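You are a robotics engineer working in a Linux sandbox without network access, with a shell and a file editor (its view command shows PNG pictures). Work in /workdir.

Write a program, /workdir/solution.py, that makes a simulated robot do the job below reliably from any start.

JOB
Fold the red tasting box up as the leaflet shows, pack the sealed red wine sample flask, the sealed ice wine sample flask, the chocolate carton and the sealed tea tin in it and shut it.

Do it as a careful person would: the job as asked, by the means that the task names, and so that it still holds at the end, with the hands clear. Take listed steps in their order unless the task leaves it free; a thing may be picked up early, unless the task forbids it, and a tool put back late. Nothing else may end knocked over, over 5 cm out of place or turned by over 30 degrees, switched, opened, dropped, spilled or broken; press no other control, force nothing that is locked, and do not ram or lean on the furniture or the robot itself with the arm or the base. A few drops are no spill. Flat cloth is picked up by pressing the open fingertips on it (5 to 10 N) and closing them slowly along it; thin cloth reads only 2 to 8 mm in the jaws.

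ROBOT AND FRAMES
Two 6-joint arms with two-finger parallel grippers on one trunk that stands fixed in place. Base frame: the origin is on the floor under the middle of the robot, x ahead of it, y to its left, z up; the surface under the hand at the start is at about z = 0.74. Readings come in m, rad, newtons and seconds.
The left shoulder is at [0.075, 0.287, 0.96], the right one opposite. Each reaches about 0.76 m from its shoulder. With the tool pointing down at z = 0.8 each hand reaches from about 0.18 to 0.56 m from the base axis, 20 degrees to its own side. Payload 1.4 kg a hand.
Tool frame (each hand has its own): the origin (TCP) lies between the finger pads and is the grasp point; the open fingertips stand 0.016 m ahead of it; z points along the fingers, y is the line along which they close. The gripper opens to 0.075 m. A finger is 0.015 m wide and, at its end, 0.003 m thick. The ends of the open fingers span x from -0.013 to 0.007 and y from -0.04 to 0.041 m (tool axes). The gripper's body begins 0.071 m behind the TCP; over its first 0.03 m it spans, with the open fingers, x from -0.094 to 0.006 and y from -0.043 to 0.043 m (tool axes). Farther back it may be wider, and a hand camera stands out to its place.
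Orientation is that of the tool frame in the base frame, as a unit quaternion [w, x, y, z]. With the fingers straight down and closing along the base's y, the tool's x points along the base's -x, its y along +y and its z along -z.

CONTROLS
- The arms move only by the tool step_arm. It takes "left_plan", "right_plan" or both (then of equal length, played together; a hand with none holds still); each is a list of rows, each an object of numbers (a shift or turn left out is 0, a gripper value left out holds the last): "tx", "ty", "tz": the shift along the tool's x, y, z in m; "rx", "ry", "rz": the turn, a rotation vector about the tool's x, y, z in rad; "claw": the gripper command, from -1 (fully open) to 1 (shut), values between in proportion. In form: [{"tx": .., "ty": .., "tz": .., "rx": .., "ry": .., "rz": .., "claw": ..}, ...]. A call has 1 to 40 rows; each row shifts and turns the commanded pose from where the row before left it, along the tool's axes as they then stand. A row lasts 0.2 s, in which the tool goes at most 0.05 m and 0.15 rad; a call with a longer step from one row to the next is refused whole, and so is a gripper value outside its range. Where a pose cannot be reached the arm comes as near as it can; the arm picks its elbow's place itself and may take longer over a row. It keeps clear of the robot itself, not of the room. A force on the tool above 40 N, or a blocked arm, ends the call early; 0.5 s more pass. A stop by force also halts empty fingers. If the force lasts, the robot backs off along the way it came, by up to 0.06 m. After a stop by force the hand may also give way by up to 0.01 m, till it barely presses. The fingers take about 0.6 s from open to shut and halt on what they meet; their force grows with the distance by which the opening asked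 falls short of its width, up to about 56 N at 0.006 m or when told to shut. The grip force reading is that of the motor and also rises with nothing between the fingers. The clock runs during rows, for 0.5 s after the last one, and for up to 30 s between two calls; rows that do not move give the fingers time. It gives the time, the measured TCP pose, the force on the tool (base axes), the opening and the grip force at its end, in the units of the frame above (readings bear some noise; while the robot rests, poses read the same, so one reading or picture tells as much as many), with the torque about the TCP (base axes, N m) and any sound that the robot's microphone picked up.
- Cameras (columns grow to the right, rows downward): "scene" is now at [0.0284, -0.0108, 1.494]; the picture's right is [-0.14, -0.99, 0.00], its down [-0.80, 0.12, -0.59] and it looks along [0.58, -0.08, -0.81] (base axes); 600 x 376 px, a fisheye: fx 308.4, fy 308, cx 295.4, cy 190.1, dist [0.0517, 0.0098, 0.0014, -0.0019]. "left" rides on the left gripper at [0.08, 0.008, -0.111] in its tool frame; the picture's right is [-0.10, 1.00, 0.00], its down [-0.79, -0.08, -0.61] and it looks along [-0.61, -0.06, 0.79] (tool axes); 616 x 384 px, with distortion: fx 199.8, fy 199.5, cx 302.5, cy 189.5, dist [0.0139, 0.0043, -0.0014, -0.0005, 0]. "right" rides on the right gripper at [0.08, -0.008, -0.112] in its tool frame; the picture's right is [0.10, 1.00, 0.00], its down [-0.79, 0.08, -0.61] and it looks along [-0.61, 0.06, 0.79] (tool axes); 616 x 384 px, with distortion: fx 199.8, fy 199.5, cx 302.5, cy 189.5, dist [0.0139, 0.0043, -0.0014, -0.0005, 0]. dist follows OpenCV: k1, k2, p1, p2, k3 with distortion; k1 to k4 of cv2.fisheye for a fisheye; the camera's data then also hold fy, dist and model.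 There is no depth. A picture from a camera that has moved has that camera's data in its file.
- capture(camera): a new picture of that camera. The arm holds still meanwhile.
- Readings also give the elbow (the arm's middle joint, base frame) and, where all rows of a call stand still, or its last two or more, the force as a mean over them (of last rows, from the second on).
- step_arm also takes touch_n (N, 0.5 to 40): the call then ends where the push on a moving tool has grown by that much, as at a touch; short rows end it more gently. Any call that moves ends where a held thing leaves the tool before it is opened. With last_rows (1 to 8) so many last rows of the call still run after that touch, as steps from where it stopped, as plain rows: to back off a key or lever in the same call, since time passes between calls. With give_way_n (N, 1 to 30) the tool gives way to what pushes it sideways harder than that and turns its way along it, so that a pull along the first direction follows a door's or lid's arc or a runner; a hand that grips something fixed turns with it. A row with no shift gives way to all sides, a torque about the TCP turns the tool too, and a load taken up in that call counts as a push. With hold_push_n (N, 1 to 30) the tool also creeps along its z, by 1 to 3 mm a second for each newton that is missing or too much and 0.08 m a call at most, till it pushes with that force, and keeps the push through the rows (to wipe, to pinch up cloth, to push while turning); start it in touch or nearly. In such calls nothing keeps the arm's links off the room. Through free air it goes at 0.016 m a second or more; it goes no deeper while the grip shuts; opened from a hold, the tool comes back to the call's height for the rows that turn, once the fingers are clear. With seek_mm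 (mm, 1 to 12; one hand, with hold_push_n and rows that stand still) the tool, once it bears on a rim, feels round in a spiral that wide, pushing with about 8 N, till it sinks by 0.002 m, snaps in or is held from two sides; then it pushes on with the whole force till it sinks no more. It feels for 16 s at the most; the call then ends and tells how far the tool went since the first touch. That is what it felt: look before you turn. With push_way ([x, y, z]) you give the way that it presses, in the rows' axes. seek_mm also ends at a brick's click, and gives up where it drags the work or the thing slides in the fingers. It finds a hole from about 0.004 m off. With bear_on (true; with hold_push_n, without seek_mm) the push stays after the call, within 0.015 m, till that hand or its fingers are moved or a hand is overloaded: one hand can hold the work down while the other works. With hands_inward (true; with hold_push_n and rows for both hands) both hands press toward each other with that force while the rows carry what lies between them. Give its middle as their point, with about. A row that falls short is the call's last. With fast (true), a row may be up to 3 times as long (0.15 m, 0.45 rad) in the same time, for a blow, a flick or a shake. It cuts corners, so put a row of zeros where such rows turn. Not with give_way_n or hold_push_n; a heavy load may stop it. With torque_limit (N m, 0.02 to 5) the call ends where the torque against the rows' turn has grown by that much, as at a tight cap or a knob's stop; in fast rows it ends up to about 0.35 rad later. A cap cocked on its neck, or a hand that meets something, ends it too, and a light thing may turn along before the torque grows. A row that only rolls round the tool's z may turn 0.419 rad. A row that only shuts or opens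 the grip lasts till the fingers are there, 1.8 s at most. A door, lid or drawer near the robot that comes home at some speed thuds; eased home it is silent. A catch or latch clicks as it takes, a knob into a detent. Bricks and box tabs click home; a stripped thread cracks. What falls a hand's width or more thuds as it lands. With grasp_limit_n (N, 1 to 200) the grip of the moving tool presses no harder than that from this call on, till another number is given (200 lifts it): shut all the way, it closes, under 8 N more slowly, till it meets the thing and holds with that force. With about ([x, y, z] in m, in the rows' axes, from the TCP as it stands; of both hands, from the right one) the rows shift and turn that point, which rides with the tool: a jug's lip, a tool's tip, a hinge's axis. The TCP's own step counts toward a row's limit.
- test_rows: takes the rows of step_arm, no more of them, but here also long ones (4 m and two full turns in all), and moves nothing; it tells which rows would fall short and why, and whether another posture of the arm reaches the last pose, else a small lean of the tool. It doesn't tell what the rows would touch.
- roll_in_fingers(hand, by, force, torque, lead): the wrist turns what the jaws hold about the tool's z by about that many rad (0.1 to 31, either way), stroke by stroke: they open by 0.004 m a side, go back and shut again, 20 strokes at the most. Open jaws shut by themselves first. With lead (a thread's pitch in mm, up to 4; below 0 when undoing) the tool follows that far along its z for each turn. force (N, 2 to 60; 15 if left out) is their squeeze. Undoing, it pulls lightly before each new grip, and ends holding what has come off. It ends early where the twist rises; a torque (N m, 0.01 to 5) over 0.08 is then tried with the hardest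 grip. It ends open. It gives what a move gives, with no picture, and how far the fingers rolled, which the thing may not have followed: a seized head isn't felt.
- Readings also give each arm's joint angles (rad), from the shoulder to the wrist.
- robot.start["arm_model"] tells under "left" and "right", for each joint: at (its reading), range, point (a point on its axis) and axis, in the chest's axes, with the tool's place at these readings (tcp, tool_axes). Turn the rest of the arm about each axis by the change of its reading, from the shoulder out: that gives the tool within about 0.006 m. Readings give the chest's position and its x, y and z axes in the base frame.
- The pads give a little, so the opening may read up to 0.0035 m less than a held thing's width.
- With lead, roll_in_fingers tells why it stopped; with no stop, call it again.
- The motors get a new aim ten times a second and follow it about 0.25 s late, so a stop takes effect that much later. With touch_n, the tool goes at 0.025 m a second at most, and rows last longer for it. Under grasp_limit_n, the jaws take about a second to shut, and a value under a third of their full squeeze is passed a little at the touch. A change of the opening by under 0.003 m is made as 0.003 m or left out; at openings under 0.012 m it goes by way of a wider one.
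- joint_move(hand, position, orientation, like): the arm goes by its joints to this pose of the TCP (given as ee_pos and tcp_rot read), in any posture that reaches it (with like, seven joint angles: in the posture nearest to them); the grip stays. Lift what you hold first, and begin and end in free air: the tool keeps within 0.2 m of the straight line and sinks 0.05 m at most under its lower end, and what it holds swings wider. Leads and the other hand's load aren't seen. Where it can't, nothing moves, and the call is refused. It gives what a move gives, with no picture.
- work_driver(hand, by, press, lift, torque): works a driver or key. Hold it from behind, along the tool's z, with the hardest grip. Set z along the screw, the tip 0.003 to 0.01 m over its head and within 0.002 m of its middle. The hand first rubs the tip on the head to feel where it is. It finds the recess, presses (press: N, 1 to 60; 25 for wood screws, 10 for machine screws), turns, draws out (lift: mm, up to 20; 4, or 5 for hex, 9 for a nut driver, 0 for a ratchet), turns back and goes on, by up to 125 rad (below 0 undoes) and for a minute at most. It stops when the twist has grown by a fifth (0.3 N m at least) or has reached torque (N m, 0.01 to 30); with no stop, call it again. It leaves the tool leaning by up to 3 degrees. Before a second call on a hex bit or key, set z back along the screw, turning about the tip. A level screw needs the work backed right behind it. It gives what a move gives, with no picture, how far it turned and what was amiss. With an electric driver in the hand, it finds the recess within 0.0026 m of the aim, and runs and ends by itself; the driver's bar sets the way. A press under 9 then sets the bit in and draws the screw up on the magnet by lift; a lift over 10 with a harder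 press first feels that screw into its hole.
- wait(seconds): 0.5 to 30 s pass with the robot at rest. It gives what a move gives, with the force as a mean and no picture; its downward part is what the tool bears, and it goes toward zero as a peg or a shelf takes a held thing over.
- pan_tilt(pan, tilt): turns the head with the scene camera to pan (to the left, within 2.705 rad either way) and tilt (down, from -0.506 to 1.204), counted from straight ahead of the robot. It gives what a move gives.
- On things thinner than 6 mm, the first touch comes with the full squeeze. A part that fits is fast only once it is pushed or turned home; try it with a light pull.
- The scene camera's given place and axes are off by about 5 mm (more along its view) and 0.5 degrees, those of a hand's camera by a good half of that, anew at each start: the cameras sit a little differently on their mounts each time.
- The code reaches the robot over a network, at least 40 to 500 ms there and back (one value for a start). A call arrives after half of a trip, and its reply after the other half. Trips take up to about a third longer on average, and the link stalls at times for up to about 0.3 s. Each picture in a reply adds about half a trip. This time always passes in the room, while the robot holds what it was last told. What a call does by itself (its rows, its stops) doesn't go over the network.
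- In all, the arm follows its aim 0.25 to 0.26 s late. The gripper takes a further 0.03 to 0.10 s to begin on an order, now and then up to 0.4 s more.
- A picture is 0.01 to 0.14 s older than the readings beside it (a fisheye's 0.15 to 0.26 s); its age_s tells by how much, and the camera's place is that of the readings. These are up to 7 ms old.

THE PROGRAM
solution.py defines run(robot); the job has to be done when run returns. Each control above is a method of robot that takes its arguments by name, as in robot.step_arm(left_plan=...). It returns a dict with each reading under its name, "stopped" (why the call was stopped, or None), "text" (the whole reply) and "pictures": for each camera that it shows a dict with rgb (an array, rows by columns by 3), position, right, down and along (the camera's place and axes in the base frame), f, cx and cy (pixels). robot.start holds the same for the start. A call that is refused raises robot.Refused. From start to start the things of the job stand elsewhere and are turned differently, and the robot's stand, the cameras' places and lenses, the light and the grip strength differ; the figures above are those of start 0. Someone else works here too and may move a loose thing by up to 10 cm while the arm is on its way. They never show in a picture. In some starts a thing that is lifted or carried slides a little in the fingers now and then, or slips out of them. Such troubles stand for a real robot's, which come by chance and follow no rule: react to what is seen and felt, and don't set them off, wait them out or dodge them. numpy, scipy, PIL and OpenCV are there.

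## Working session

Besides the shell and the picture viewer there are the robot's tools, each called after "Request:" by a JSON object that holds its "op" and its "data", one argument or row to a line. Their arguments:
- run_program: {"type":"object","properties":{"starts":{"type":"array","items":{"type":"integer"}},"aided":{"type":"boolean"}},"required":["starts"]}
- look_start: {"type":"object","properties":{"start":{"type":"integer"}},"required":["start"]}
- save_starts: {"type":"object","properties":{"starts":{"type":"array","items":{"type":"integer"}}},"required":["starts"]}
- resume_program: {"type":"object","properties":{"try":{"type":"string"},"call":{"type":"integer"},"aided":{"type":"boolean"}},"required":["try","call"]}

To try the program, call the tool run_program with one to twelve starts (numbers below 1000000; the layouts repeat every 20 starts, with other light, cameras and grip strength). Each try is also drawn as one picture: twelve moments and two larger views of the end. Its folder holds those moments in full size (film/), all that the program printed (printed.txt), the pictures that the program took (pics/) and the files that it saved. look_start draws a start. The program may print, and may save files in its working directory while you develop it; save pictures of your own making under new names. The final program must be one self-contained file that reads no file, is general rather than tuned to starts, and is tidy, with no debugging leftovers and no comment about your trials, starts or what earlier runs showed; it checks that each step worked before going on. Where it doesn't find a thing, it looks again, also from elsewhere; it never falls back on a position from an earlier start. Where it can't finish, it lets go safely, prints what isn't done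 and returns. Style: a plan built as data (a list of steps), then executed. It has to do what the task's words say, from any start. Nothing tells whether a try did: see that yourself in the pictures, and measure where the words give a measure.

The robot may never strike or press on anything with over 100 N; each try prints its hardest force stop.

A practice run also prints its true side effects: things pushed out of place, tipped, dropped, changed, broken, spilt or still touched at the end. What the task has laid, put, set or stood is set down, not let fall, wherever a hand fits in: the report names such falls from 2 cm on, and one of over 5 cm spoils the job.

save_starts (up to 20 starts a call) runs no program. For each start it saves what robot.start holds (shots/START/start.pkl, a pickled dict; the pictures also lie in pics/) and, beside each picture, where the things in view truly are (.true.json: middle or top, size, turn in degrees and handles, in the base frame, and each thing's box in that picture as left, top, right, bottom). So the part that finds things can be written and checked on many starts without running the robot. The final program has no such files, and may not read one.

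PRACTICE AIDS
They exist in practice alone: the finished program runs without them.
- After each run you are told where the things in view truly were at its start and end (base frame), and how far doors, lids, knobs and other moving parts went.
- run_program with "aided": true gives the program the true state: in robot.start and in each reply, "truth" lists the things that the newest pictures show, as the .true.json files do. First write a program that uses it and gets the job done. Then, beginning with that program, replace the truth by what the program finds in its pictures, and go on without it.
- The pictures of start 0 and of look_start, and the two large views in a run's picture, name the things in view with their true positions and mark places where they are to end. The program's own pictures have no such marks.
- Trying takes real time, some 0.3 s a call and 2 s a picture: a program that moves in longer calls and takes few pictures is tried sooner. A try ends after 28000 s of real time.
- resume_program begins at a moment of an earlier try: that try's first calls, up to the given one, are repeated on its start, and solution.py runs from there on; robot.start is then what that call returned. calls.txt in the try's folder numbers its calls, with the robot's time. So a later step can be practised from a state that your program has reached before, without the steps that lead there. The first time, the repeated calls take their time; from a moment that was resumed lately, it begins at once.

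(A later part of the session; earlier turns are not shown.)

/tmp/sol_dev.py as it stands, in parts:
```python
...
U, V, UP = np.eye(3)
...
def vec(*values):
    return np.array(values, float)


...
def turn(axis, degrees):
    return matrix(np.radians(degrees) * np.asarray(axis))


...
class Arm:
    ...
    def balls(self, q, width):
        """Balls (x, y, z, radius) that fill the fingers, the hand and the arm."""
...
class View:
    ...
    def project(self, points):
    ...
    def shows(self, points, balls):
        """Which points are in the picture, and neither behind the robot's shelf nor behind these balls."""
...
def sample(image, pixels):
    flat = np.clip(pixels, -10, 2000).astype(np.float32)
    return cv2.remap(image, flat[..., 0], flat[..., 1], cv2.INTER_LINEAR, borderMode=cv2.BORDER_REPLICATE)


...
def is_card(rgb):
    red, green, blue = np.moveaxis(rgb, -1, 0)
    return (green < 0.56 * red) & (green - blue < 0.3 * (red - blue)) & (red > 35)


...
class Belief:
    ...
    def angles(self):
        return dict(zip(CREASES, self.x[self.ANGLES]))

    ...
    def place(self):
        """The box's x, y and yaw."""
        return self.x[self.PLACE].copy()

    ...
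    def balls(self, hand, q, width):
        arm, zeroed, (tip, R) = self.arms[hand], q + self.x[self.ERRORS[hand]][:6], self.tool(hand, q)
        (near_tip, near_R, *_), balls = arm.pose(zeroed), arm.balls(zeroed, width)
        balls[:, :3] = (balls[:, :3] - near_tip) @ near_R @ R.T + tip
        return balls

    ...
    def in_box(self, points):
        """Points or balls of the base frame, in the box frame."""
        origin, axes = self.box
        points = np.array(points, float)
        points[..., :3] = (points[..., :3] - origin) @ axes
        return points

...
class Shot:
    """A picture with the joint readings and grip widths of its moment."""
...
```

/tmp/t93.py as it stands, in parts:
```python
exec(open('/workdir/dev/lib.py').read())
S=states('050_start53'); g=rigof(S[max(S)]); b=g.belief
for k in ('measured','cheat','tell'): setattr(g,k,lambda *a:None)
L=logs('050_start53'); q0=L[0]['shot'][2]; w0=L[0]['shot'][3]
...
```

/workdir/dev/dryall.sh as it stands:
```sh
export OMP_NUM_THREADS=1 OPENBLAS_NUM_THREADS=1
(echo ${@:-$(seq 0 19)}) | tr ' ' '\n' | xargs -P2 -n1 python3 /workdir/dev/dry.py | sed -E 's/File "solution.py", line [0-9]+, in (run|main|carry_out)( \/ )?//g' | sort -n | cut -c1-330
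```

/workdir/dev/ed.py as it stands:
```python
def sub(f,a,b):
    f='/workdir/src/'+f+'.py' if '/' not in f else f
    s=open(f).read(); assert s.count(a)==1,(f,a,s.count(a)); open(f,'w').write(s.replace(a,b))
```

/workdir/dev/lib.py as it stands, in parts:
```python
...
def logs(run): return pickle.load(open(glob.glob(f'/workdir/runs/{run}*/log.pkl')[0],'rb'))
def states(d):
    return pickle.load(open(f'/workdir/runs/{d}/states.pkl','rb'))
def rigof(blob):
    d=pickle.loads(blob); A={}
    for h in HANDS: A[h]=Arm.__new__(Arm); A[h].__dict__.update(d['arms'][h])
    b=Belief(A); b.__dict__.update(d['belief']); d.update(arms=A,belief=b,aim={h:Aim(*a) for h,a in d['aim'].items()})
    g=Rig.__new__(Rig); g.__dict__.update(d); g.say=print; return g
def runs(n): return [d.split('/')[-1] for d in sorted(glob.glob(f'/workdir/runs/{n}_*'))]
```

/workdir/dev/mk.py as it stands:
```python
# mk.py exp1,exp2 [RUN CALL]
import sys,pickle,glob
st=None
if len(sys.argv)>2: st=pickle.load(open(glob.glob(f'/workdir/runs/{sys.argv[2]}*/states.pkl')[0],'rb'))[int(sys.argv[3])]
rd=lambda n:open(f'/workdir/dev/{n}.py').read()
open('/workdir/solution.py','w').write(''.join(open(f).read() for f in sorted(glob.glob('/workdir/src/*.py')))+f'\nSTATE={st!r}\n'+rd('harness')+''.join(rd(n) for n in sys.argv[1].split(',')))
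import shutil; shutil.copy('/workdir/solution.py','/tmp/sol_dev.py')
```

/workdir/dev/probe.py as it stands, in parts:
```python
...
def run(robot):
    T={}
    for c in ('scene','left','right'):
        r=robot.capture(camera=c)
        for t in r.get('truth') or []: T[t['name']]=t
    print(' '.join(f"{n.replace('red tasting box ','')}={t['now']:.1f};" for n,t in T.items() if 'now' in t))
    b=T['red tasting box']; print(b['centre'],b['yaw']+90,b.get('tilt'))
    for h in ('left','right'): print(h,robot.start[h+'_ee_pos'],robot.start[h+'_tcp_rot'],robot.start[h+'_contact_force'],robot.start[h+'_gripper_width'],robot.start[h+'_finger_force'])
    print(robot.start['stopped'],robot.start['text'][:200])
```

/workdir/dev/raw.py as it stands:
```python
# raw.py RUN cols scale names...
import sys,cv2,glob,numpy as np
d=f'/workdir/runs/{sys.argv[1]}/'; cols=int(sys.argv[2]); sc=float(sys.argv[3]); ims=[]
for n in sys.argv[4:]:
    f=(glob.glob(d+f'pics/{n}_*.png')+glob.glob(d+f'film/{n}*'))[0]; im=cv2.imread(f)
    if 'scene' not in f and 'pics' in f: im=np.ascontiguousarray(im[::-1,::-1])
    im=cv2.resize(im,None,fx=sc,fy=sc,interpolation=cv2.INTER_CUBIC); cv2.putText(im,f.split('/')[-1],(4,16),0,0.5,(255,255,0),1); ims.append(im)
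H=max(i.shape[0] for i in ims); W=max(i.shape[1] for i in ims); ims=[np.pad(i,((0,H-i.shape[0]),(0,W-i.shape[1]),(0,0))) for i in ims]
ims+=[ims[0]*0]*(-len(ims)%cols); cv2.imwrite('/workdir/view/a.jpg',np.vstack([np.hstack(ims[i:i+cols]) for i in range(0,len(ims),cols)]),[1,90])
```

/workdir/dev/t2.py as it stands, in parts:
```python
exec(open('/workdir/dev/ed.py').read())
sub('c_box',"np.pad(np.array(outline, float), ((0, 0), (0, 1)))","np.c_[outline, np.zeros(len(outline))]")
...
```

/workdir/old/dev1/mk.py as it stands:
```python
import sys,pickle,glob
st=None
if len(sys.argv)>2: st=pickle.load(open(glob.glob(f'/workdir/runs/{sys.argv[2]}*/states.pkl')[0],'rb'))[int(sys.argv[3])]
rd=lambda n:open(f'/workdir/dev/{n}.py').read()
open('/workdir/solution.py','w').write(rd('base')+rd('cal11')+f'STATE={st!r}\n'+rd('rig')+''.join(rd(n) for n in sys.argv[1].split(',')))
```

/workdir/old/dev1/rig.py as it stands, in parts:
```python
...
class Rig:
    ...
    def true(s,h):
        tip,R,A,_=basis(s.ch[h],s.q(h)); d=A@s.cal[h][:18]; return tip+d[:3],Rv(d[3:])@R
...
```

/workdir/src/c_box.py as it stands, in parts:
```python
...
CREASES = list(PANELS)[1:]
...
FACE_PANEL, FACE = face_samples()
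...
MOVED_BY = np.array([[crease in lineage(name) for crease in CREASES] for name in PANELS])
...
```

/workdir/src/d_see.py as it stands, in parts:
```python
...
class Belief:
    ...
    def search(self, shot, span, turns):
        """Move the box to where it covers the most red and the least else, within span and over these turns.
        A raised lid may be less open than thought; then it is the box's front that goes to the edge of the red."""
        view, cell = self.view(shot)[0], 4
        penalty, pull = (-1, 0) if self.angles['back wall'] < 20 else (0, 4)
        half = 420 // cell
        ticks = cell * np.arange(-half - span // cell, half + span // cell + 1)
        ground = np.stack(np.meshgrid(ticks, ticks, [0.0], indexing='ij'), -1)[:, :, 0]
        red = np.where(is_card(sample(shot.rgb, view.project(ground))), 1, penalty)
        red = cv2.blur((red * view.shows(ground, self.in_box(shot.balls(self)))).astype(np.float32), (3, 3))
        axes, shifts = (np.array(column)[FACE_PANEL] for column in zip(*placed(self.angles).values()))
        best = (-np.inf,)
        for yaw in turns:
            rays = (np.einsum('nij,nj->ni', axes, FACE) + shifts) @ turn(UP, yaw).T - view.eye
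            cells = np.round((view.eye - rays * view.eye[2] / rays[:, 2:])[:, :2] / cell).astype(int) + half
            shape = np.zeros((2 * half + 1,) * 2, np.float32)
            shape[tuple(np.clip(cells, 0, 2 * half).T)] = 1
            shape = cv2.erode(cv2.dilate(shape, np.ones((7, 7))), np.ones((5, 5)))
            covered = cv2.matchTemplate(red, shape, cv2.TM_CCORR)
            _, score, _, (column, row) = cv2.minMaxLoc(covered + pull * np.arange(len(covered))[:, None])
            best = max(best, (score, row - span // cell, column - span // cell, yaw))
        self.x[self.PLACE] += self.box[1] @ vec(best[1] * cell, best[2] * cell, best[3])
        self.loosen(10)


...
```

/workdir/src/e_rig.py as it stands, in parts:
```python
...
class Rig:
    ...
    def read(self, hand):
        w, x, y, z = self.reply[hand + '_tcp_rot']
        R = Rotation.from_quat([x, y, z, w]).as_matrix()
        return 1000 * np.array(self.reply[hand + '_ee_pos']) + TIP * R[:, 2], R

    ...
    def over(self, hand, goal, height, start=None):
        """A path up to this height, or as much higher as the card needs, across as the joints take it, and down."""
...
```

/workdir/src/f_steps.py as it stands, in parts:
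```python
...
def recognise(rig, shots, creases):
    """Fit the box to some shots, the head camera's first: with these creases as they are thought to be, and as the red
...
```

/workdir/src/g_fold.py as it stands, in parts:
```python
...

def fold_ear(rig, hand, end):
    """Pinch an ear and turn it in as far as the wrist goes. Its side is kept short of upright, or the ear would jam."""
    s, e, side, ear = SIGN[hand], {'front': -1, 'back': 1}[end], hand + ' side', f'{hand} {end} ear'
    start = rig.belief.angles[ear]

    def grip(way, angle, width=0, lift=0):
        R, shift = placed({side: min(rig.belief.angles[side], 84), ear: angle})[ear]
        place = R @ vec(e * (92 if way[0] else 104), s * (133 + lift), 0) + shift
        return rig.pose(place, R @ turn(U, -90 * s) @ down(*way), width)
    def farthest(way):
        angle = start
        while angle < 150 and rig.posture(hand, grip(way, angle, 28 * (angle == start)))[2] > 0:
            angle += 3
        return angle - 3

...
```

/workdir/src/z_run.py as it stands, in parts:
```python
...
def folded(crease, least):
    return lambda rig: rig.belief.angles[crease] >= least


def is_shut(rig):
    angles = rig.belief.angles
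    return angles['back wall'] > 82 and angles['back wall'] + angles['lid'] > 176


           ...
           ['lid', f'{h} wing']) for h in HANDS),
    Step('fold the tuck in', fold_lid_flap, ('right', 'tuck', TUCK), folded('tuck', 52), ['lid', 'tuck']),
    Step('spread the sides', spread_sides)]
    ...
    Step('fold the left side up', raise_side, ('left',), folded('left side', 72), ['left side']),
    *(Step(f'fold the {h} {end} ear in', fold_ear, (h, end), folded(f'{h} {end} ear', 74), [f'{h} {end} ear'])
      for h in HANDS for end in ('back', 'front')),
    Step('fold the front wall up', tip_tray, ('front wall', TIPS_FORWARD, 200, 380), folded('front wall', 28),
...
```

```bash
cd /workdir; ls runs/052_start93/pics | grep scene.png | tail -20 | tr '\n' ' '; awk '$2>560 && $2<700 {printf "%s:%s:%s  ", $1,$2,substr($4,1,4)} END{print ""}' runs/052_start93/calls.txt; python3 dev/raw.py 052_start93 3 0.85 376 394 412 415 431 434 449 09_ 427
```

```text
181_scene.png 195_scene.png 226_scene.png 241_scene.png 245_scene.png 247_scene.png 287_scene.png 309_scene.png 330_scene.png 374_scene.png 392_scene.png 410_scene.png 427_scene.png 429_scene.png 447_scene.png 463_scene.png 469_scene.png 475_scene.png 481_scene.png 487_scene.png 301:560.5:step  302:560.7:capt  303:562.0:step  304:563.5:step  305:564.5:step  306:566.2:step  307:568.0:step  308:570.0:step  309:570.1:capt  310:573.4:step  311:573.5:capt  312:575.2:step  313:576.1:step  314:577.4:step  315:578.7:step  316:579.5:step  317:581.2:step  318:581.4:capt  319:587.7:step  320:589.6:step  321:589.7:capt  322:591.0:step  323:592.3:step  324:593.6:step  325:600.3:step  326:621.0:wait  327:624.7:step  328:626.6:step  329:633.3:wait  330:635.2:step  331:637.2:step  332:641.2:step  333:641.4:capt  334:641.6:capt  335:641.9:capt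  336:648.3:step  337:650.2:step  338:650.4:capt  339:651.4:step  340:652.7:step  341:654.2:step  342:659.9:step  343:680.6:wait  344:684.3:step  345:686.2:step  346:692.9:wait  347:694.8:step  348:696.9:step  
```

View /workdir/view/a.jpg

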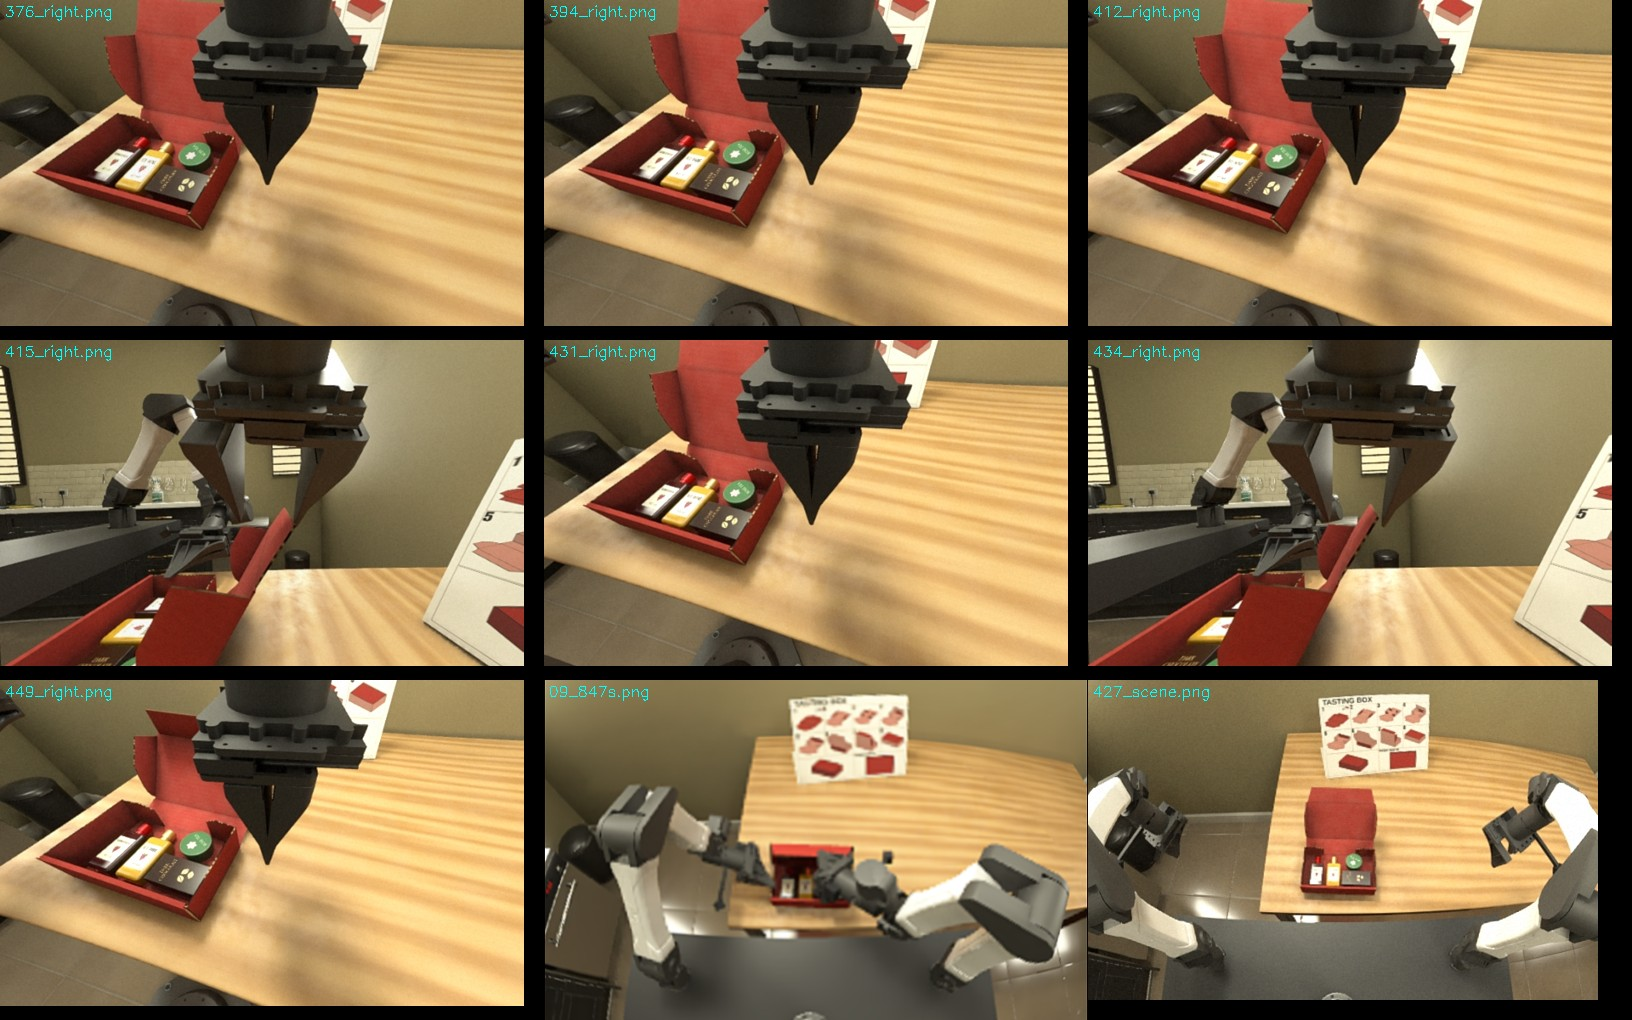

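```bash
cd /workdir; python3 - <<'EOF'
import re,glob
for d in ['runs/051_start69','runs/051_start77','runs/051_start65','runs/050_start53']:
    L=open(d+'/out.txt').read().splitlines(); on=False; print(d); n=0
    for l in L:
        if 'fold the tuck' in l: on=True
        if 'spread the' in l or n>22: break
        if on:
            n+=1
            if '|' in l:
                a,b=l.rsplit('|',1); f=lambda s:' '.join(re.findall(r'\b(?:BW|L|T|RW)=-?\d+|B\d.*',s))
                print('  ',(a.split('est')[0]+f(a) if 'est' in a else a.replace('fold_lid_flap',''))[:70],'|',f(b))
            else: print('  ',l[:100])
EOF
```

```text
runs/051_start69
runs/051_start77
   == #387 fold the tuck in 
   tuck 128 (45, 10) 110.0 20
   #389  l -25,96,51 e 0,0,0 F -1,1,11 w0  | L=19 RW=90 T=-7 B340,-5,741,0,0
   #392  r 179,-46,146 e -2,-1,-10 F 4,0,0 w46  | L=19 RW=90 T=-7 B340,-5,741,0,0
   #393 pinch r 166,-47,150 e -5,-2,-12 F 1,0,0 w1  | L=24 RW=90 T=15 B340,-5,741,0,0
   #394  r 159,-46,137 e 11,-1,-6 F 1,-2,2 w1  | L=27 RW=82 T=105 B341,-4,741,0,0
   #396  r 161,-47,147 e 3,-2,-10 F -2,0,-2 w1  | L=22 RW=82 T=62 B341,-4,741,0,0
   #397  r 17,-43,171 e 11,2,-5 F 1,-3,1 w1  | L=35 RW=82 T=44 B341,-4,743,0,1
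   #399  r 145,-46,154 e 4,-1,-8 F -2,-1,0 w1  | L=24 RW=82 T=66 B341,-3,741,0,0
   #400  r 129,-76,175 e 7,4,-8 F 2,1,0 w24  | L=21 RW=82 T=62 B341,-3,741,0,0
   OFF wall top 80 94
   OFF inner wall 104 85
   #404 [lid,tuck] t=955 BW=46 L=13 RW=87 T=69 B343,-2,0  | RW=82 B341,-3,741,0,0
runs/051_start65
   == #382 fold the tuck in 
   tuck 128 (45, 15) 110.0 20
   #384  l -25,96,50 e 0,0,-1 F -1,2,12 w0  | BW=43 L=20 RW=90 B345,-6,741,-2,0
   #386  r 175,-46,164 e 0,-1,3 F -5,-2,0 w46  | BW=43 L=20 RW=90 B345,-6,741,-2,0
   #387 pinch r 162,-46,160 e -2,-1,-6 F 2,1,0 w1  | BW=38 L=26 RW=90 T=17 B345,-6,741,-2,0
   #388  r 143,-46,146 e 4,-1,-1 F 0,0,2 w1  | L=27 RW=90 T=106 B345,-6,741,-2,0
   #390  r 148,-47,157 e 0,-2,-5 F -2,0,-1 w1  | BW=39 L=23 RW=90 T=65 B345,-6,741,-2,0
   #391  r 10,-46,175 e 4,-1,-1 F 1,-1,2 w1  | BW=82 L=29 RW=90 T=45 B345,-6,741,-2,0
   #393  r 141,-47,160 e 0,-2,-2 F -2,-1,-1 w1  | BW=42 L=22 RW=90 T=67 B345,-6,741,-2,0
   #394  r 125,-80,182 e 3,1,0 F 2,0,-1 w24  | BW=42 L=22 RW=90 T=62 B345,-5,741,-2,0
   OFF wall top 81 94
   OFF inner wall 104 85
   #398 [lid,tuck] t=845 BW=41 L=24 RW=88 T=62 B345,0,-1  | RW=90 B345,-5,741,-2,0
runs/050_start53
   == #360 fold the tuck in 
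   tuck 130 (45, 15) 110.0 25
   #362  l -27,96,52 e -2,0,1 F 1,1,9 w0  | L=20 RW=90 T=-6 B339,-1,741,-1,0
   #364  r 177,-44,157 e -1,1,0 F -6,-1,1 w46  | L=20 RW=90 T=-6 B339,-1,741,-1,0
   #365 pinch r 164,-45,157 e -2,0,-7 F -4,0,0 w1  | L=34 RW=90 T=21 B339,-1,741,-1,0
   #366  r 139,-46,143 e 0,-1,-4 F 0,1,2 w1  | L=30 RW=90 T=106 B339,-1,741,-1,0
   #368  r 147,-47,156 e -1,-2,-5 F -3,-1,1 w1  | L=26 RW=90 T=66 B339,-1,741,-1,0
   #369  r 7,-45,176 e 1,0,-1 F 2,3,1 w1  | L=32 RW=90 T=45 B339,-1,741,-1,0
   #371  r 138,-46,160 e -3,-1,-2 F -2,-1,1 w1  | L=26 RW=90 T=68 B339,-1,741,-1,0
   #372  r 123,-79,180 e 2,1,-3 F 1,1,0 w24  | L=24 RW=90 T=62 B339,-1,741,-1,0
   OFF inner wall 103 87
   OFF wall top 81 92
   #376 [lid,tuck] t=854 BW=39 L=24 RW=89 T=63 B342,-3,0  | RW=90 B338,-1,741,-1,0
```

```bash
cd /workdir; cat > dev/mish.py <<'EOF'
# timeline of waits / mishaps from calls.txt
import sys,glob
for d in sorted(glob.glob(f'/workdir/runs/{sys.argv[1]}_*')):
    C=[l.split() for l in open(d+'/calls.txt')]; o=[]
    for a,b in zip(C,C[1:]):
        dt=float(b[1])-float(a[1])
        if b[3]=='wait': o.append(f'{dt-0.7:.0f}')
        if b[3]=='joint_move' and a[3]!='joint_move': o.append(f'M{b[0]}')
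    print(d.split('_')[-1],*o,'end',C[-1][0],C[-1][1])
EOF
python3 dev/mish.py 052; python3 dev/mish.py 051; grep -h MISHAP runs/051_*/out.txt | cut -c1-110
```

```text
start80 1 M64 6 6 5 5 5 5 5 5 5 M231 2 5 5 5 5 M327 M333 end 335 676.2
start81 1 6 6 5 5 5 5 5 5 5 2 5 20 6 20 6 20 6 8 6 12 end 397 963.6
start82 0 6 6 5 5 5 5 5 5 5 2 5 M279 20 6 20 6 20 6 8 6 12 end 397 836.7
start83 0 6 6 5 5 5 5 5 5 5 2 5 20 6 20 6 20 6 8 6 12 end 397 820.2
start84 0 6 6 5 5 5 5 5 5 5 2 5 20 6 20 6 20 6 8 6 12 end 384 846.2
start89 0 6 6 5 5 5 5 5 5 5 2 5 20 6 20 6 20 6 8 6 12 end 405 859.9
start90 0 6 6 5 5 5 5 5 5 5 2 5 M263 M299 20 6 20 6 20 6 8 6 12 end 418 887.2
start92 1 6 6 5 5 5 5 5 5 5 2 5 20 6 20 6 20 6 8 6 12 end 391 860.0
start93 1 6 6 5 5 5 5 5 5 5 2 5 20 6 20 6 20 6 M376 M381 8 6 M416 M422 M428 M434 M440 M446 end 448 962.7
start95 0 6 6 5 5 5 5 5 5 5 2 5 20 6 20 6 20 6 8 6 12 end 424 895.5
start97 1 6 6 5 5 5 5 5 5 5 2 5 20 6 20 6 20 6 8 6 12 end 422 915.6
start99 1 6 6 5 5 5 5 5 5 5 2 5 20 6 20 6 20 6 8 6 12 end 387 868.0
start60 1 M67 6 6 5 5 5 5 5 5 5 2 5 20 6 20 6 20 6 8 6 12 end 446 1042.3
start65 0 6 6 5 5 5 5 5 5 5 2 5 20 6 20 6 20 6 8 6 12 end 421 913.0
start66 1 6 6 5 5 5 5 5 5 5 2 5 20 6 20 6 20 6 8 6 12 end 416 900.5
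start67 1 M43 6 6 5 5 5 5 5 5 5 2 5 20 6 20 6 8 6 12 end 395 867.6
start68 1 6 6 5 5 5 5 5 5 5 2 5 M320 20 6 20 6 20 6 8 6 12 end 443 1065.8
start69 1 6 6 5 5 5 5 5 5 5 2 5 M322 M332 M342 M352 end 359 680.8
start71 0 6 6 5 5 5 5 5 5 5 2 5 20 6 20 6 20 6 8 6 12 end 412 890.7
start74 0 M74 6 6 5 5 5 5 5 5 5 2 5 20 6 20 6 20 6 8 6 12 end 446 969.6
start75 0 M45 M59 M73 6 6 5 5 5 5 5 5 5 2 5 20 6 20 6 20 6 8 6 12 end 475 971.5
start76 0 6 6 5 5 5 5 5 5 5 2 5 20 6 20 6 20 6 8 6 12 end 377 863.4
start77 1 6 6 5 5 5 5 5 5 5 2 5 20 6 20 6 20 6 8 6 M425 M431 M437 M443 end 446 1061.1
start78 1 6 6 5 5 5 5 5 5 5 2 5 20 6 20 6 20 6 8 6 12 end 387 900.8
#64 MISHAP a move was cut short (stopped in row 6 (right hand): the held thing left the tool; the commanded po
#40 MISHAP the chocolate carton has moved
#315 MISHAP the tea tin does not go down
#319 MISHAP the fingers have missed the card
#329 MISHAP the left hand cannot reach the left wing
#339 MISHAP the left hand cannot reach the left wing
#349 MISHAP the left hand cannot reach the left wing
#71 MISHAP a move was cut short (stopped in row 9 (right hand): the arm was blocked; the commanded pose is now
#42 MISHAP the chocolate carton does not stay in its place
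#56 MISHAP the chocolate carton does not stay in its place
#70 MISHAP the chocolate carton does not stay in its place
#422 MISHAP something is in the way of the left hand
#428 MISHAP the box does not look as it should
#434 MISHAP the box does not look as it should
#440 MISHAP the box does not look as it should
#446 MISHAP the box does not look as it should
```

```bash
cd /workdir; cat dev/ed.py; python3 - <<'EOF'
exec(open('/workdir/dev/ed.py').read())
sub('d_see','''        A raised lid may be less open than thought; then it is the box's front that goes to the edge of the red."""
        view, cell = self.view(shot)[0], 4
        penalty, pull = (-1, 0) if self.angles['back wall'] < 20 else (0, 4)
''','''        A raised lid may stand otherwise than thought, so then only the tray counts, with no red before or beside it."""
        view, cell, raised = self.view(shot)[0], 4, self.angles['back wall'] > 12
        counted = ~(raised & MOVED_BY[FACE_PANEL, CREASES.index('back wall')])
''')
sub('d_see',"view.project(ground))), 1, penalty)","view.project(ground))), 1, -1)")
sub('d_see',"axes, FACE) + shifts) @ turn(UP, yaw).T - view.eye","axes, FACE) + shifts)[counted] @ turn(UP, yaw).T - view.eye")
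sub('d_see','''            covered = cv2.matchTemplate(red, shape, cv2.TM_CCORR)
            _, score, _, (column, row) = cv2.minMaxLoc(covered + pull * np.arange(len(covered))[:, None])
''','''            if raised:
                shape = 2 * shape - cv2.dilate(shape, np.ones((9, 17)), anchor=(8, 0))
            _, score, _, (column, row) = cv2.minMaxLoc(cv2.matchTemplate(red, shape, cv2.TM_CCORR))
''')
EOF
python3 /tmp/t93.py; grep -c "searching" runs/04[89]_*/out.txt runs/05[01]_*/out.txt | grep -v ":0"
```

```text
def sub(f,a,b):
    f='/workdir/src/'+f+'.py' if '/' not in f else f
    s=open(f).read(); assert s.count(a)==1,(f,a,s.count(a)); open(f,'w').write(s.replace(a,b))
(343, 342)
update None [340.   0.   0.] {'back wall': 48, 'lid': 28, 'tuck': 60, 'left wing': 88, 'right wing': 89} [1116]
revise [340.   0.   0.] {'back wall': 30, 'lid': 48, 'tuck': 60, 'left wing': 88, 'right wing': 89} [1115]
update None [340.   0.   0.] {'back wall': 30, 'lid': 48, 'tuck': 60, 'left wing': 88, 'right wing': 89} [1115]
FAILED fit: searching
search [416.  -4.   6.] {'back wall': 48, 'lid': 28, 'tuck': 60, 'left wing': 88, 'right wing': 89} [615]
revise [416.  -4.   6.] {'back wall': 30, 'lid': 84, 'tuck': 60, 'left wing': 88, 'right wing': 89} [1205]
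revise [416.  -4.   6.] {'back wall': 30, 'lid': 84, 'tuck': 4, 'left wing': 88, 'right wing': 89} [1213]
update None [416.  -4.   6.] {'back wall': 30, 'lid': 84, 'tuck': 4, 'left wing': 88, 'right wing': 89} [1213]
FAILED fit: searching
search [416.  -4.   6.] {'back wall': 48, 'lid': 28, 'tuck': 60, 'left wing': 88, 'right wing': 89} [615]
FAILED fit: searching
revise [416.  -4.   6.] {'back wall': 30, 'lid': 84, 'tuck': 60, 'left wing': 88, 'right wing': 89} [1205]
revise [416.  -4.   6.] {'back wall': 30, 'lid': 84, 'tuck': 4, 'left wing': 88, 'right wing': 89} [1213]
search [419.98  -3.58   6.  ] {'back wall': 30, 'lid': 84, 'tuck': 4, 'left wing': 88, 'right wing': 89} [1172]
revise [419.98  -3.58   6.  ] {'back wall': 66, 'lid': 48, 'tuck': 4, 'left wing': 88, 'right wing': 89} [1187]
update None [419.98  -3.58   6.  ] {'back wall': 66, 'lid': 48, 'tuck': 4, 'left wing': 88, 'right wing': 89} [1187]
the box does not look as it should
update (312, 225) [292.48  -3.68   0.79] {'back wall': 39, 'lid': 19, 'tuck': 60, 'left wing': 88, 'right wing': 89} [1086]
runs/049_start30/out.txt:12
runs/049_start32/out.txt:10
runs/051_start77/out.txt:12
```

```bash
cd /workdir; python3 - <<'EOF'
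exec(open('/workdir/dev/ed.py').read())
sub('d_see',"view.project(ground))), 1, -1)","view.project(ground))), 1, 0 if raised else -1)")
sub('d_see',"shape = 2 * shape - cv2.dilate(","shape = 5 * shape - 4 * cv2.dilate(")
EOF
python3 /tmp/t93.py; cat > /tmp/t77.py <<'EOF'
exec(open('/workdir/dev/lib.py').read())
import itertools
# recognise from a wrong place, with head camera alone, on logged scene shots with a raised lid
rg=np.random.default_rng(int(sys.argv[1])); ok=n=0
for d in runs('051')[int(sys.argv[1])::2]:
    S=states(d); L=[l for l in logs(d) if l['shot'][0]=='scene' and l['x'][63+CREASES.index('back wall')]>20]
    for l in (L[1],L[-2],L[-1]):
        g=rigof(S[l['call']-1]); b=g.belief
        for k in ('measured','cheat','tell','say'): setattr(g,k,lambda *a:None)
        T={t['name']:t for t in l['truth']}['red tasting box']; true=vec(*(1000*np.array(T['centre'][:2])),T['yaw']+90)
        if abs(b.place[0]-true[0])<25: b.x[60:63]+=rg.uniform(-1,1,3)*[80,50,25]
        p0=b.place
        try: recognise(g,[Shot(*l['shot'])],['lid','tuck','left wing','right wing']); e=b.place-true
        except Failed: e=None
        print(d,l['call'],'from',(p0-true).round(),'->',None if e is None else e.round(),{k[:1]:round(v) for k,v in b.angles.items() if k in('back wall','lid','tuck')},flush=True)
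EOF
export OMP_NUM_THREADS=1; (python3 /tmp/t77.py 0 > /tmp/o0 2>&1 & python3 /tmp/t77.py 1 > /tmp/o1 2>&1; wait); cat /tmp/o0 /tmp/o1
```

```text
(343, 342)
update None [340.   0.   0.] {'back wall': 48, 'lid': 28, 'tuck': 60, 'left wing': 88, 'right wing': 89} [1116]
revise [340.   0.   0.] {'back wall': 30, 'lid': 48, 'tuck': 60, 'left wing': 88, 'right wing': 89} [1115]
update None [340.   0.   0.] {'back wall': 30, 'lid': 48, 'tuck': 60, 'left wing': 88, 'right wing': 89} [1115]
FAILED fit: searching
search [376.  -4.   0.] {'back wall': 48, 'lid': 28, 'tuck': 60, 'left wing': 88, 'right wing': 89} [941]
revise [376.  -4.   0.] {'back wall': 30, 'lid': 66, 'tuck': 60, 'left wing': 88, 'right wing': 89} [1216]
revise [376.  -4.   0.] {'back wall': 30, 'lid': 66, 'tuck': 28, 'left wing': 88, 'right wing': 89} [1230]
update None [376.  -4.   0.] {'back wall': 30, 'lid': 66, 'tuck': 28, 'left wing': 88, 'right wing': 89} [1230]
FAILED fit: searching
search [376.  -4.   0.] {'back wall': 48, 'lid': 28, 'tuck': 60, 'left wing': 88, 'right wing': 89} [941]
FAILED fit: searching
revise [376.  -4.   0.] {'back wall': 30, 'lid': 66, 'tuck': 60, 'left wing': 88, 'right wing': 89} [1216]
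revise [376.  -4.   0.] {'back wall': 30, 'lid': 66, 'tuck': 28, 'left wing': 88, 'right wing': 89} [1230]
search [376.  -4.   0.] {'back wall': 30, 'lid': 66, 'tuck': 28, 'left wing': 88, 'right wing': 89} [1230]
update None [376.  -4.   0.] {'back wall': 30, 'lid': 66, 'tuck': 28, 'left wing': 88, 'right wing': 89} [1230]
the box does not look as it should
update (312, 225) [292.48  -3.68   0.79] {'back wall': 39, 'lid': 19, 'tuck': 60, 'left wing': 88, 'right wing': 89} [1086]
051_start60 268 from [ 21. -26. -23.] -> [ 0. -4. -1.] {'b': 26, 'l': 1, 't': -4}
051_start60 421 from [-75.  29.  20.] -> None {'b': 42, 'l': 22, 't': 66}
051_start60 444 from [25. 19.  1.] -> [ 2. -1. -1.] {'b': 91, 'l': 76, 't': 90}
051_start66 240 from [ 74.  31. -25.] -> [ 4. -1. -0.] {'b': 37, 'l': 0, 't': -2}
051_start66 391 from [ 64. -45.  12.] -> [ 4. -0.  0.] {'b': 32, 'l': 27, 't': 66}
051_start66 414 from [-33.  34.   0.] -> [ 3.  2. -0.] {'b': 90, 'l': 30, 't': 0}
051_start68 237 from [-30.  -8. -24.] -> [ 1. -1. -1.] {'b': 33, 'l': 12, 't': 9}
051_start68 419 from [-58.  20.   8.] -> None {'b': 42, 'l': 22, 't': 66}
051_start68 441 from [ 34. -14.  24.] -> [ 6. -2.  1.] {'b': 93, 'l': 68, 't': 61}
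051_start71 233 from [82. 10.  7.] -> [ 4. -9.  0.] {'b': 36, 'l': 0, 't': -4}
051_start71 387 from [ 35. -19. -18.] -> [ 6. -9. -0.] {'b': 35, 'l': 41, 't': 33}
051_start71 410 from [ 47.  -6. -11.] -> [10. -8. -1.] {'b': 94, 'l': 68, 't': 15}
051_start75 298 from [ 2. 43. 22.] -> [4. 6. 1.] {'b': 35, 'l': 0, 't': -1}
051_start75 450 from [-17.  12.  -7.] -> [3. 3. 1.] {'b': 32, 'l': 24, 't': 66}
051_start75 473 from [ 32. -15.  -6.] -> [5. 3. 1.] {'b': 88, 'l': 76, 't': 90}
051_start77 226 from [ 65. -26.   6.] -> [ 2.  1. -0.] {'b': 38, 'l': -4, 't': -7}
051_start77 440 from [71.  5.  0.] -> [ 3.  1. -0.] {'b': 56, 'l': 28, 't': 65}
051_start77 446 from [71.  5.  0.] -> [ 2.  1. -0.] {'b': 56, 'l': 29, 't': 65}
051_start65 245 from [  2.  50. -17.] -> [1. 8. 1.] {'b': 45, 'l': -10, 't': -5}
051_start65 396 from [ 72. -10.  -2.] -> None {'b': 42, 'l': 22, 't': 66}
051_start65 419 from [66. -4.  2.] -> [1. 5. 1.] {'b': 89, 'l': 80, 't': 68}
051_start67 242 from [-78.  25.   2.] -> [-2. -1. -0.] {'b': 37, 'l': -1, 't': -5}
051_start67 370 from [-30.  30.  -9.] -> [-4.  1. -0.] {'b': 35, 'l': 23, 't': 66}
051_start67 393 from [  3. -37.  -6.] -> [-3. -2. -0.] {'b': 90, 'l': 78, 't': 90}
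051_start69 209 from [-49. -24.  12.] -> [-4. -0.  0.] {'b': 37, 'l': 0, 't': -11}
051_start69 345 from [-37.  -1.  24.] -> [-4.  1.  0.] {'b': 21, 'l': -1, 't': -1}
051_start69 355 from [72. 23.  2.] -> [-2.  0. -1.] {'b': 22, 'l': -3, 't': 2}
051_start74 269 from [-49. -38.  24.] -> [-13.  -4.   0.] {'b': 38, 'l': -2, 't': -8}
051_start74 421 from [ -5. -42.   6.] -> [-13.  -8.  -0.] {'b': 41, 'l': 15, 't': 66}
051_start74 444 from [46.  7. 20.] -> [-14.  -4.  -1.] {'b': 90, 'l': 79, 't': 90}
051_start76 210 from [-70.   3.  -2.] -> [ 3. -1.  0.] {'b': 29, 'l': 14, 't': 1}
051_start76 352 from [-65.  15.  18.] -> [ 3. -1.  0.] {'b': 33, 'l': 27, 't': 66}
051_start76 375 from [ 31. -24.  17.] -> [ 5. -1.  1.] {'b': 89, 'l': 80, 't': 90}
051_start78 211 from [ 6.  1. 13.] -> [4. 1. 0.] {'b': 35, 'l': -2, 't': 3}
051_start78 362 from [-53.  34.  10.] -> None {'b': 42, 'l': 22, 't': 66}
051_start78 385 from [ 62. -33.  14.] -> [ 7. -3.  1.] {'b': 89, 'l': 31, 't': 16}
```

```bash
cd /workdir; python3 - <<'EOF'
exec(open('/workdir/dev/ed.py').read())
sub('d_see',"""        red = np.where(is_card(sample(shot.rgb, view.project(ground))), 1, 0 if raised else -1)
        red = cv2.blur((red * view.shows(ground, self.in_box(shot.balls(self)))).astype(np.float32), (3, 3))
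""","""        red = is_card(sample(shot.rgb, view.project(ground))).astype(np.uint8)
        if raised and red.any():
            patch = max(cv2.findContours(red, cv2.RETR_EXTERNAL, cv2.CHAIN_APPROX_SIMPLE)[0], key=cv2.contourArea)
            cv2.fillConvexPoly(red, cv2.convexHull(patch), 1)
        red = cv2.blur(np.float32((2.0 * red - 1) * view.shows(ground, self.in_box(shot.balls(self)))), (3, 3))
""")
sub('d_see',"shape = 5 * shape - 4 * cv2.dilate(","shape = 2 * shape - cv2.dilate(")
sub('g_fold',"while angle < 150 and","while angle < EAR_BENDS[end] and")
sub('g_fold','''def fold_ear(rig, hand, end):''','''# How far the ears are bent, and where they then have to stay. A back ear that is not square digs into the back wall.
EAR_BENDS, EAR_RESTS = {'back': 156, 'front': 150}, {'back': 88, 'front': 74}


def fold_ear(rig, hand, end):''')
sub('z_run',"""folded(f'{h} {end} ear', 74), [f'{h} {end} ear'])
      for h in HANDS for end in ('back', 'front')),""","""folded(f'{h} {end} ear', least), [f'{h} {end} ear'])
      for h in HANDS for end, least in EAR_RESTS.items()),""")
sub('z_run',"""folded('tuck', 52), ['lid', 'tuck']),""","""is_poised, ['lid', 'tuck']),""")
sub('z_run',"""def is_shut(rig):""",'''def is_poised(rig):
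    """The tuck is folded, and the back wall is far enough ahead of the lid to stand up when that is drawn over."""
    angles = rig.belief.angles
    return angles['tuck'] > 52 and angles['back wall'] > angles['lid'] + 5


def is_shut(rig):''')
EOF
python3 /tmp/t93.py; grep -h "\[lid,tuck\]" runs/05[01]*/out.txt | grep -oE " (BW|L)=[0-9]+" | tr -d '\n' | fold -w 200; echo
export OMP_NUM_THREADS=1; (python3 /tmp/t77.py 0 > /tmp/o0 2>&1 & python3 /tmp/t77.py 1 > /tmp/o1 2>&1; wait); cat /tmp/o0 /tmp/o1 | sed -e 's/051_start//' -e 's/from.*->//' | tr -d "'{}" | paste - - -
```

```text
(343, 342)
update None [340.   0.   0.] {'back wall': 48, 'lid': 28, 'tuck': 60, 'left wing': 88, 'right wing': 89} [1116]
revise [340.   0.   0.] {'back wall': 30, 'lid': 48, 'tuck': 60, 'left wing': 88, 'right wing': 89} [1115]
update None [340.   0.   0.] {'back wall': 30, 'lid': 48, 'tuck': 60, 'left wing': 88, 'right wing': 89} [1115]
FAILED fit: searching
search [300.  -4.   0.] {'back wall': 48, 'lid': 28, 'tuck': 60, 'left wing': 88, 'right wing': 89} [845]
revise [300.  -4.   0.] {'back wall': 30, 'lid': 24, 'tuck': 60, 'left wing': 88, 'right wing': 89} [1137]
update (331, 287) [292.46  -3.62   0.87] {'back wall': 22, 'lid': 23, 'tuck': 61, 'left wing': 88, 'right wing': 89} [1203]
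update (312, 225) [292.48  -3.68   0.79] {'back wall': 39, 'lid': 19, 'tuck': 60, 'left wing': 88, 'right wing': 89} [1086]
 BW=38 L=23 BW=89 L=91 BW=88 L=93 BW=40 L=21 BW=91 L=88 BW=90 L=93 BW=40 L=19 BW=40 L=20 BW=91 L=89 BW=90 L=92 BW=39 L=17 BW=35 L=20 BW=42 L=17 BW=40 BW=88 L=90 BW=88 L=92 BW=39 L=23 BW=88 L=90 BW=88 
L=91 BW=41 L=21 BW=89 L=91 BW=88 L=94 BW=39 L=24 BW=91 L=89 BW=90 L=93 BW=37 L=18 BW=91 L=88 BW=90 L=91 BW=41 L=24 BW=89 L=90 BW=88 L=94 BW=43 L=18 BW=41 BW=90 L=89 BW=89 L=92 BW=44 L=17 BW=91 L=88 BW
=90 L=92 BW=41 L=20 BW=42 BW=91 L=88 BW=90 L=93 BW=40 L=24 BW=40 BW=91 L=88 BW=90 L=93 BW=43 L=16 BW=90 L=89 BW=90 L=92 BW=40 L=19 BW=88 L=91 BW=88 L=94 BW=41 L=20 BW=89 L=90 BW=89 L=94 BW=46 L=13 BW=
41 L=20 BW=89 L=90 BW=88 L=94
60 268  [ 0. -4. -1.] b: 26, l: 1, t: -4	60 421  [-0. -2. -1.] b: 30, l: 21, t: 66	60 444  [ 2. -1. -1.] b: 91, l: 76, t: 90
66 240  [ 4. -1. -0.] b: 29, l: 12, t: -4	66 391  [ 4. -1.  0.] b: 30, l: 28, t: 66	66 414  [ 3.  2. -0.] b: 90, l: 30, t: 0
68 237  [ 1. -1. -1.] b: 33, l: 12, t: 9	68 419  [ 3. -1. -0.] b: 32, l: 26, t: 66	68 441  [ 6. -2.  1.] b: 93, l: 68, t: 61
71 233  [ 4. -9.  0.] b: 29, l: 13, t: -1	71 387  [ 6. -9. -0.] b: 35, l: 41, t: 33	71 410  [10. -8. -1.] b: 94, l: 68, t: 15
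75 298  [4. 6. 1.] b: 35, l: 0, t: -1	75 450  [3. 3. 1.] b: 32, l: 24, t: 66	75 473  [5. 3. 1.] b: 88, l: 76, t: 90
77 226  [ 2.  1. -0.] b: 30, l: 12, t: 17	77 440  [ 3.  1. -0.] b: 49, l: 37, t: 65	77 446  [ 2.  1. -0.] b: 49, l: 37, t: 65
65 245  [1. 8. 1.] b: 45, l: -10, t: -5	65 396  [0. 5. 1.] b: 32, l: 33, t: 66	65 419  [1. 5. 1.] b: 89, l: 80, t: 68
67 242  [-2. -1. -0.] b: 37, l: -1, t: -5	67 370  [-4.  1. -0.] b: 35, l: 23, t: 66	67 393  [-3. -2. -0.] b: 90, l: 78, t: 90
69 209  [-4. -0.  0.] b: 37, l: 0, t: -11	69 345  [-4.  1.  0.] b: 21, l: -1, t: -1	69 355  [-2.  1. -1.] b: 20, l: 1, t: 0
74 269  [-13.  -4.  -0.] b: 50, l: -18, t: 1	74 421  [-13.  -8.  -0.] b: 41, l: 15, t: 66	74 444  [-14.  -4.  -1.] b: 90, l: 79, t: 90
76 210  [ 3. -1.  0.] b: 29, l: 14, t: 1	76 352  [ 3. -0.  0.] b: 32, l: 28, t: 66	76 375  [ 5. -1.  1.] b: 89, l: 80, t: 90
78 211  [4. 1. 0.] b: 35, l: -2, t: 3	78 362  [ 3. -0.  0.] b: 31, l: 28, t: 66	78 385  [ 7. -3.  1.] b: 89, l: 31, t: 16
```

```bash
cd /workdir; python3 dev/mk.py e9; cp dev/final_052.py solution.py; timeout 560 sh dev/dryall.sh 0 1 3 10 13 5 11 20 21 23 30 33 ; for n in 0 1 3 10 13 5 11 20 21 23 30 33; do echo $n $(grep -E "^(left|right) back ear" /tmp/dry/$n/out.txt | sed -E 's/(l|r)[a-z]+ back ear/\1/; s/\.[0-9]+//' | tr -d ' ') $(grep -E "^tuck" /tmp/dry/$n/out.txt); done
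```

```text
0  sim s 723
1  sim s 686
3  sim s 702
5 #124   sim s 210
10  sim s 684
11 #124   sim s 206
13  sim s 684
20  sim s 724
21  sim s 689
23  sim s 696
30  sim s 684
33  sim s 685
0 l(0,-8)153 r(0,0)132 r(180,0)154 tuck 131 (45, 15) 110.0 15
1 l(0,-8)153 r(0,0)141 r(180,0)153 tuck 131 (45, 15) 110.0 15
3 l(0,-8)153 r(0,0)141 r(180,0)153 tuck 131 (45, 15) 110.0 15
10 l(0,-8)153 r(0,0)138 r(180,0)155 tuck 131 (45, 15) 110.0 15
13 l(0,0)153 r(0,0)144 r(180,0)155 tuck 131 (45, 15) 110.0 15
5 l(0,0)150 l(0,0)150 l(0,0)150 l(0,0)150
11 l(0,0)150 l(0,0)150 l(0,0)150 l(0,0)150
20 l(0,-8)153 r(0,0)132 r(180,0)154 tuck 131 (45, 15) 110.0 15
21 l(0,-8)153 r(0,0)138 r(180,0)155 tuck 131 (45, 15) 110.0 15
23 l(0,-8)153 r(0,0)135 r(180,0)153 tuck 131 (45, 15) 110.0 15
30 l(0,-8)153 r(0,0)135 r(180,0)153 tuck 131 (45, 15) 110.0 15
33 l(0,0)153 r(0,8)147 r(180,0)154 tuck 131 (45, 15) 110.0 15
```

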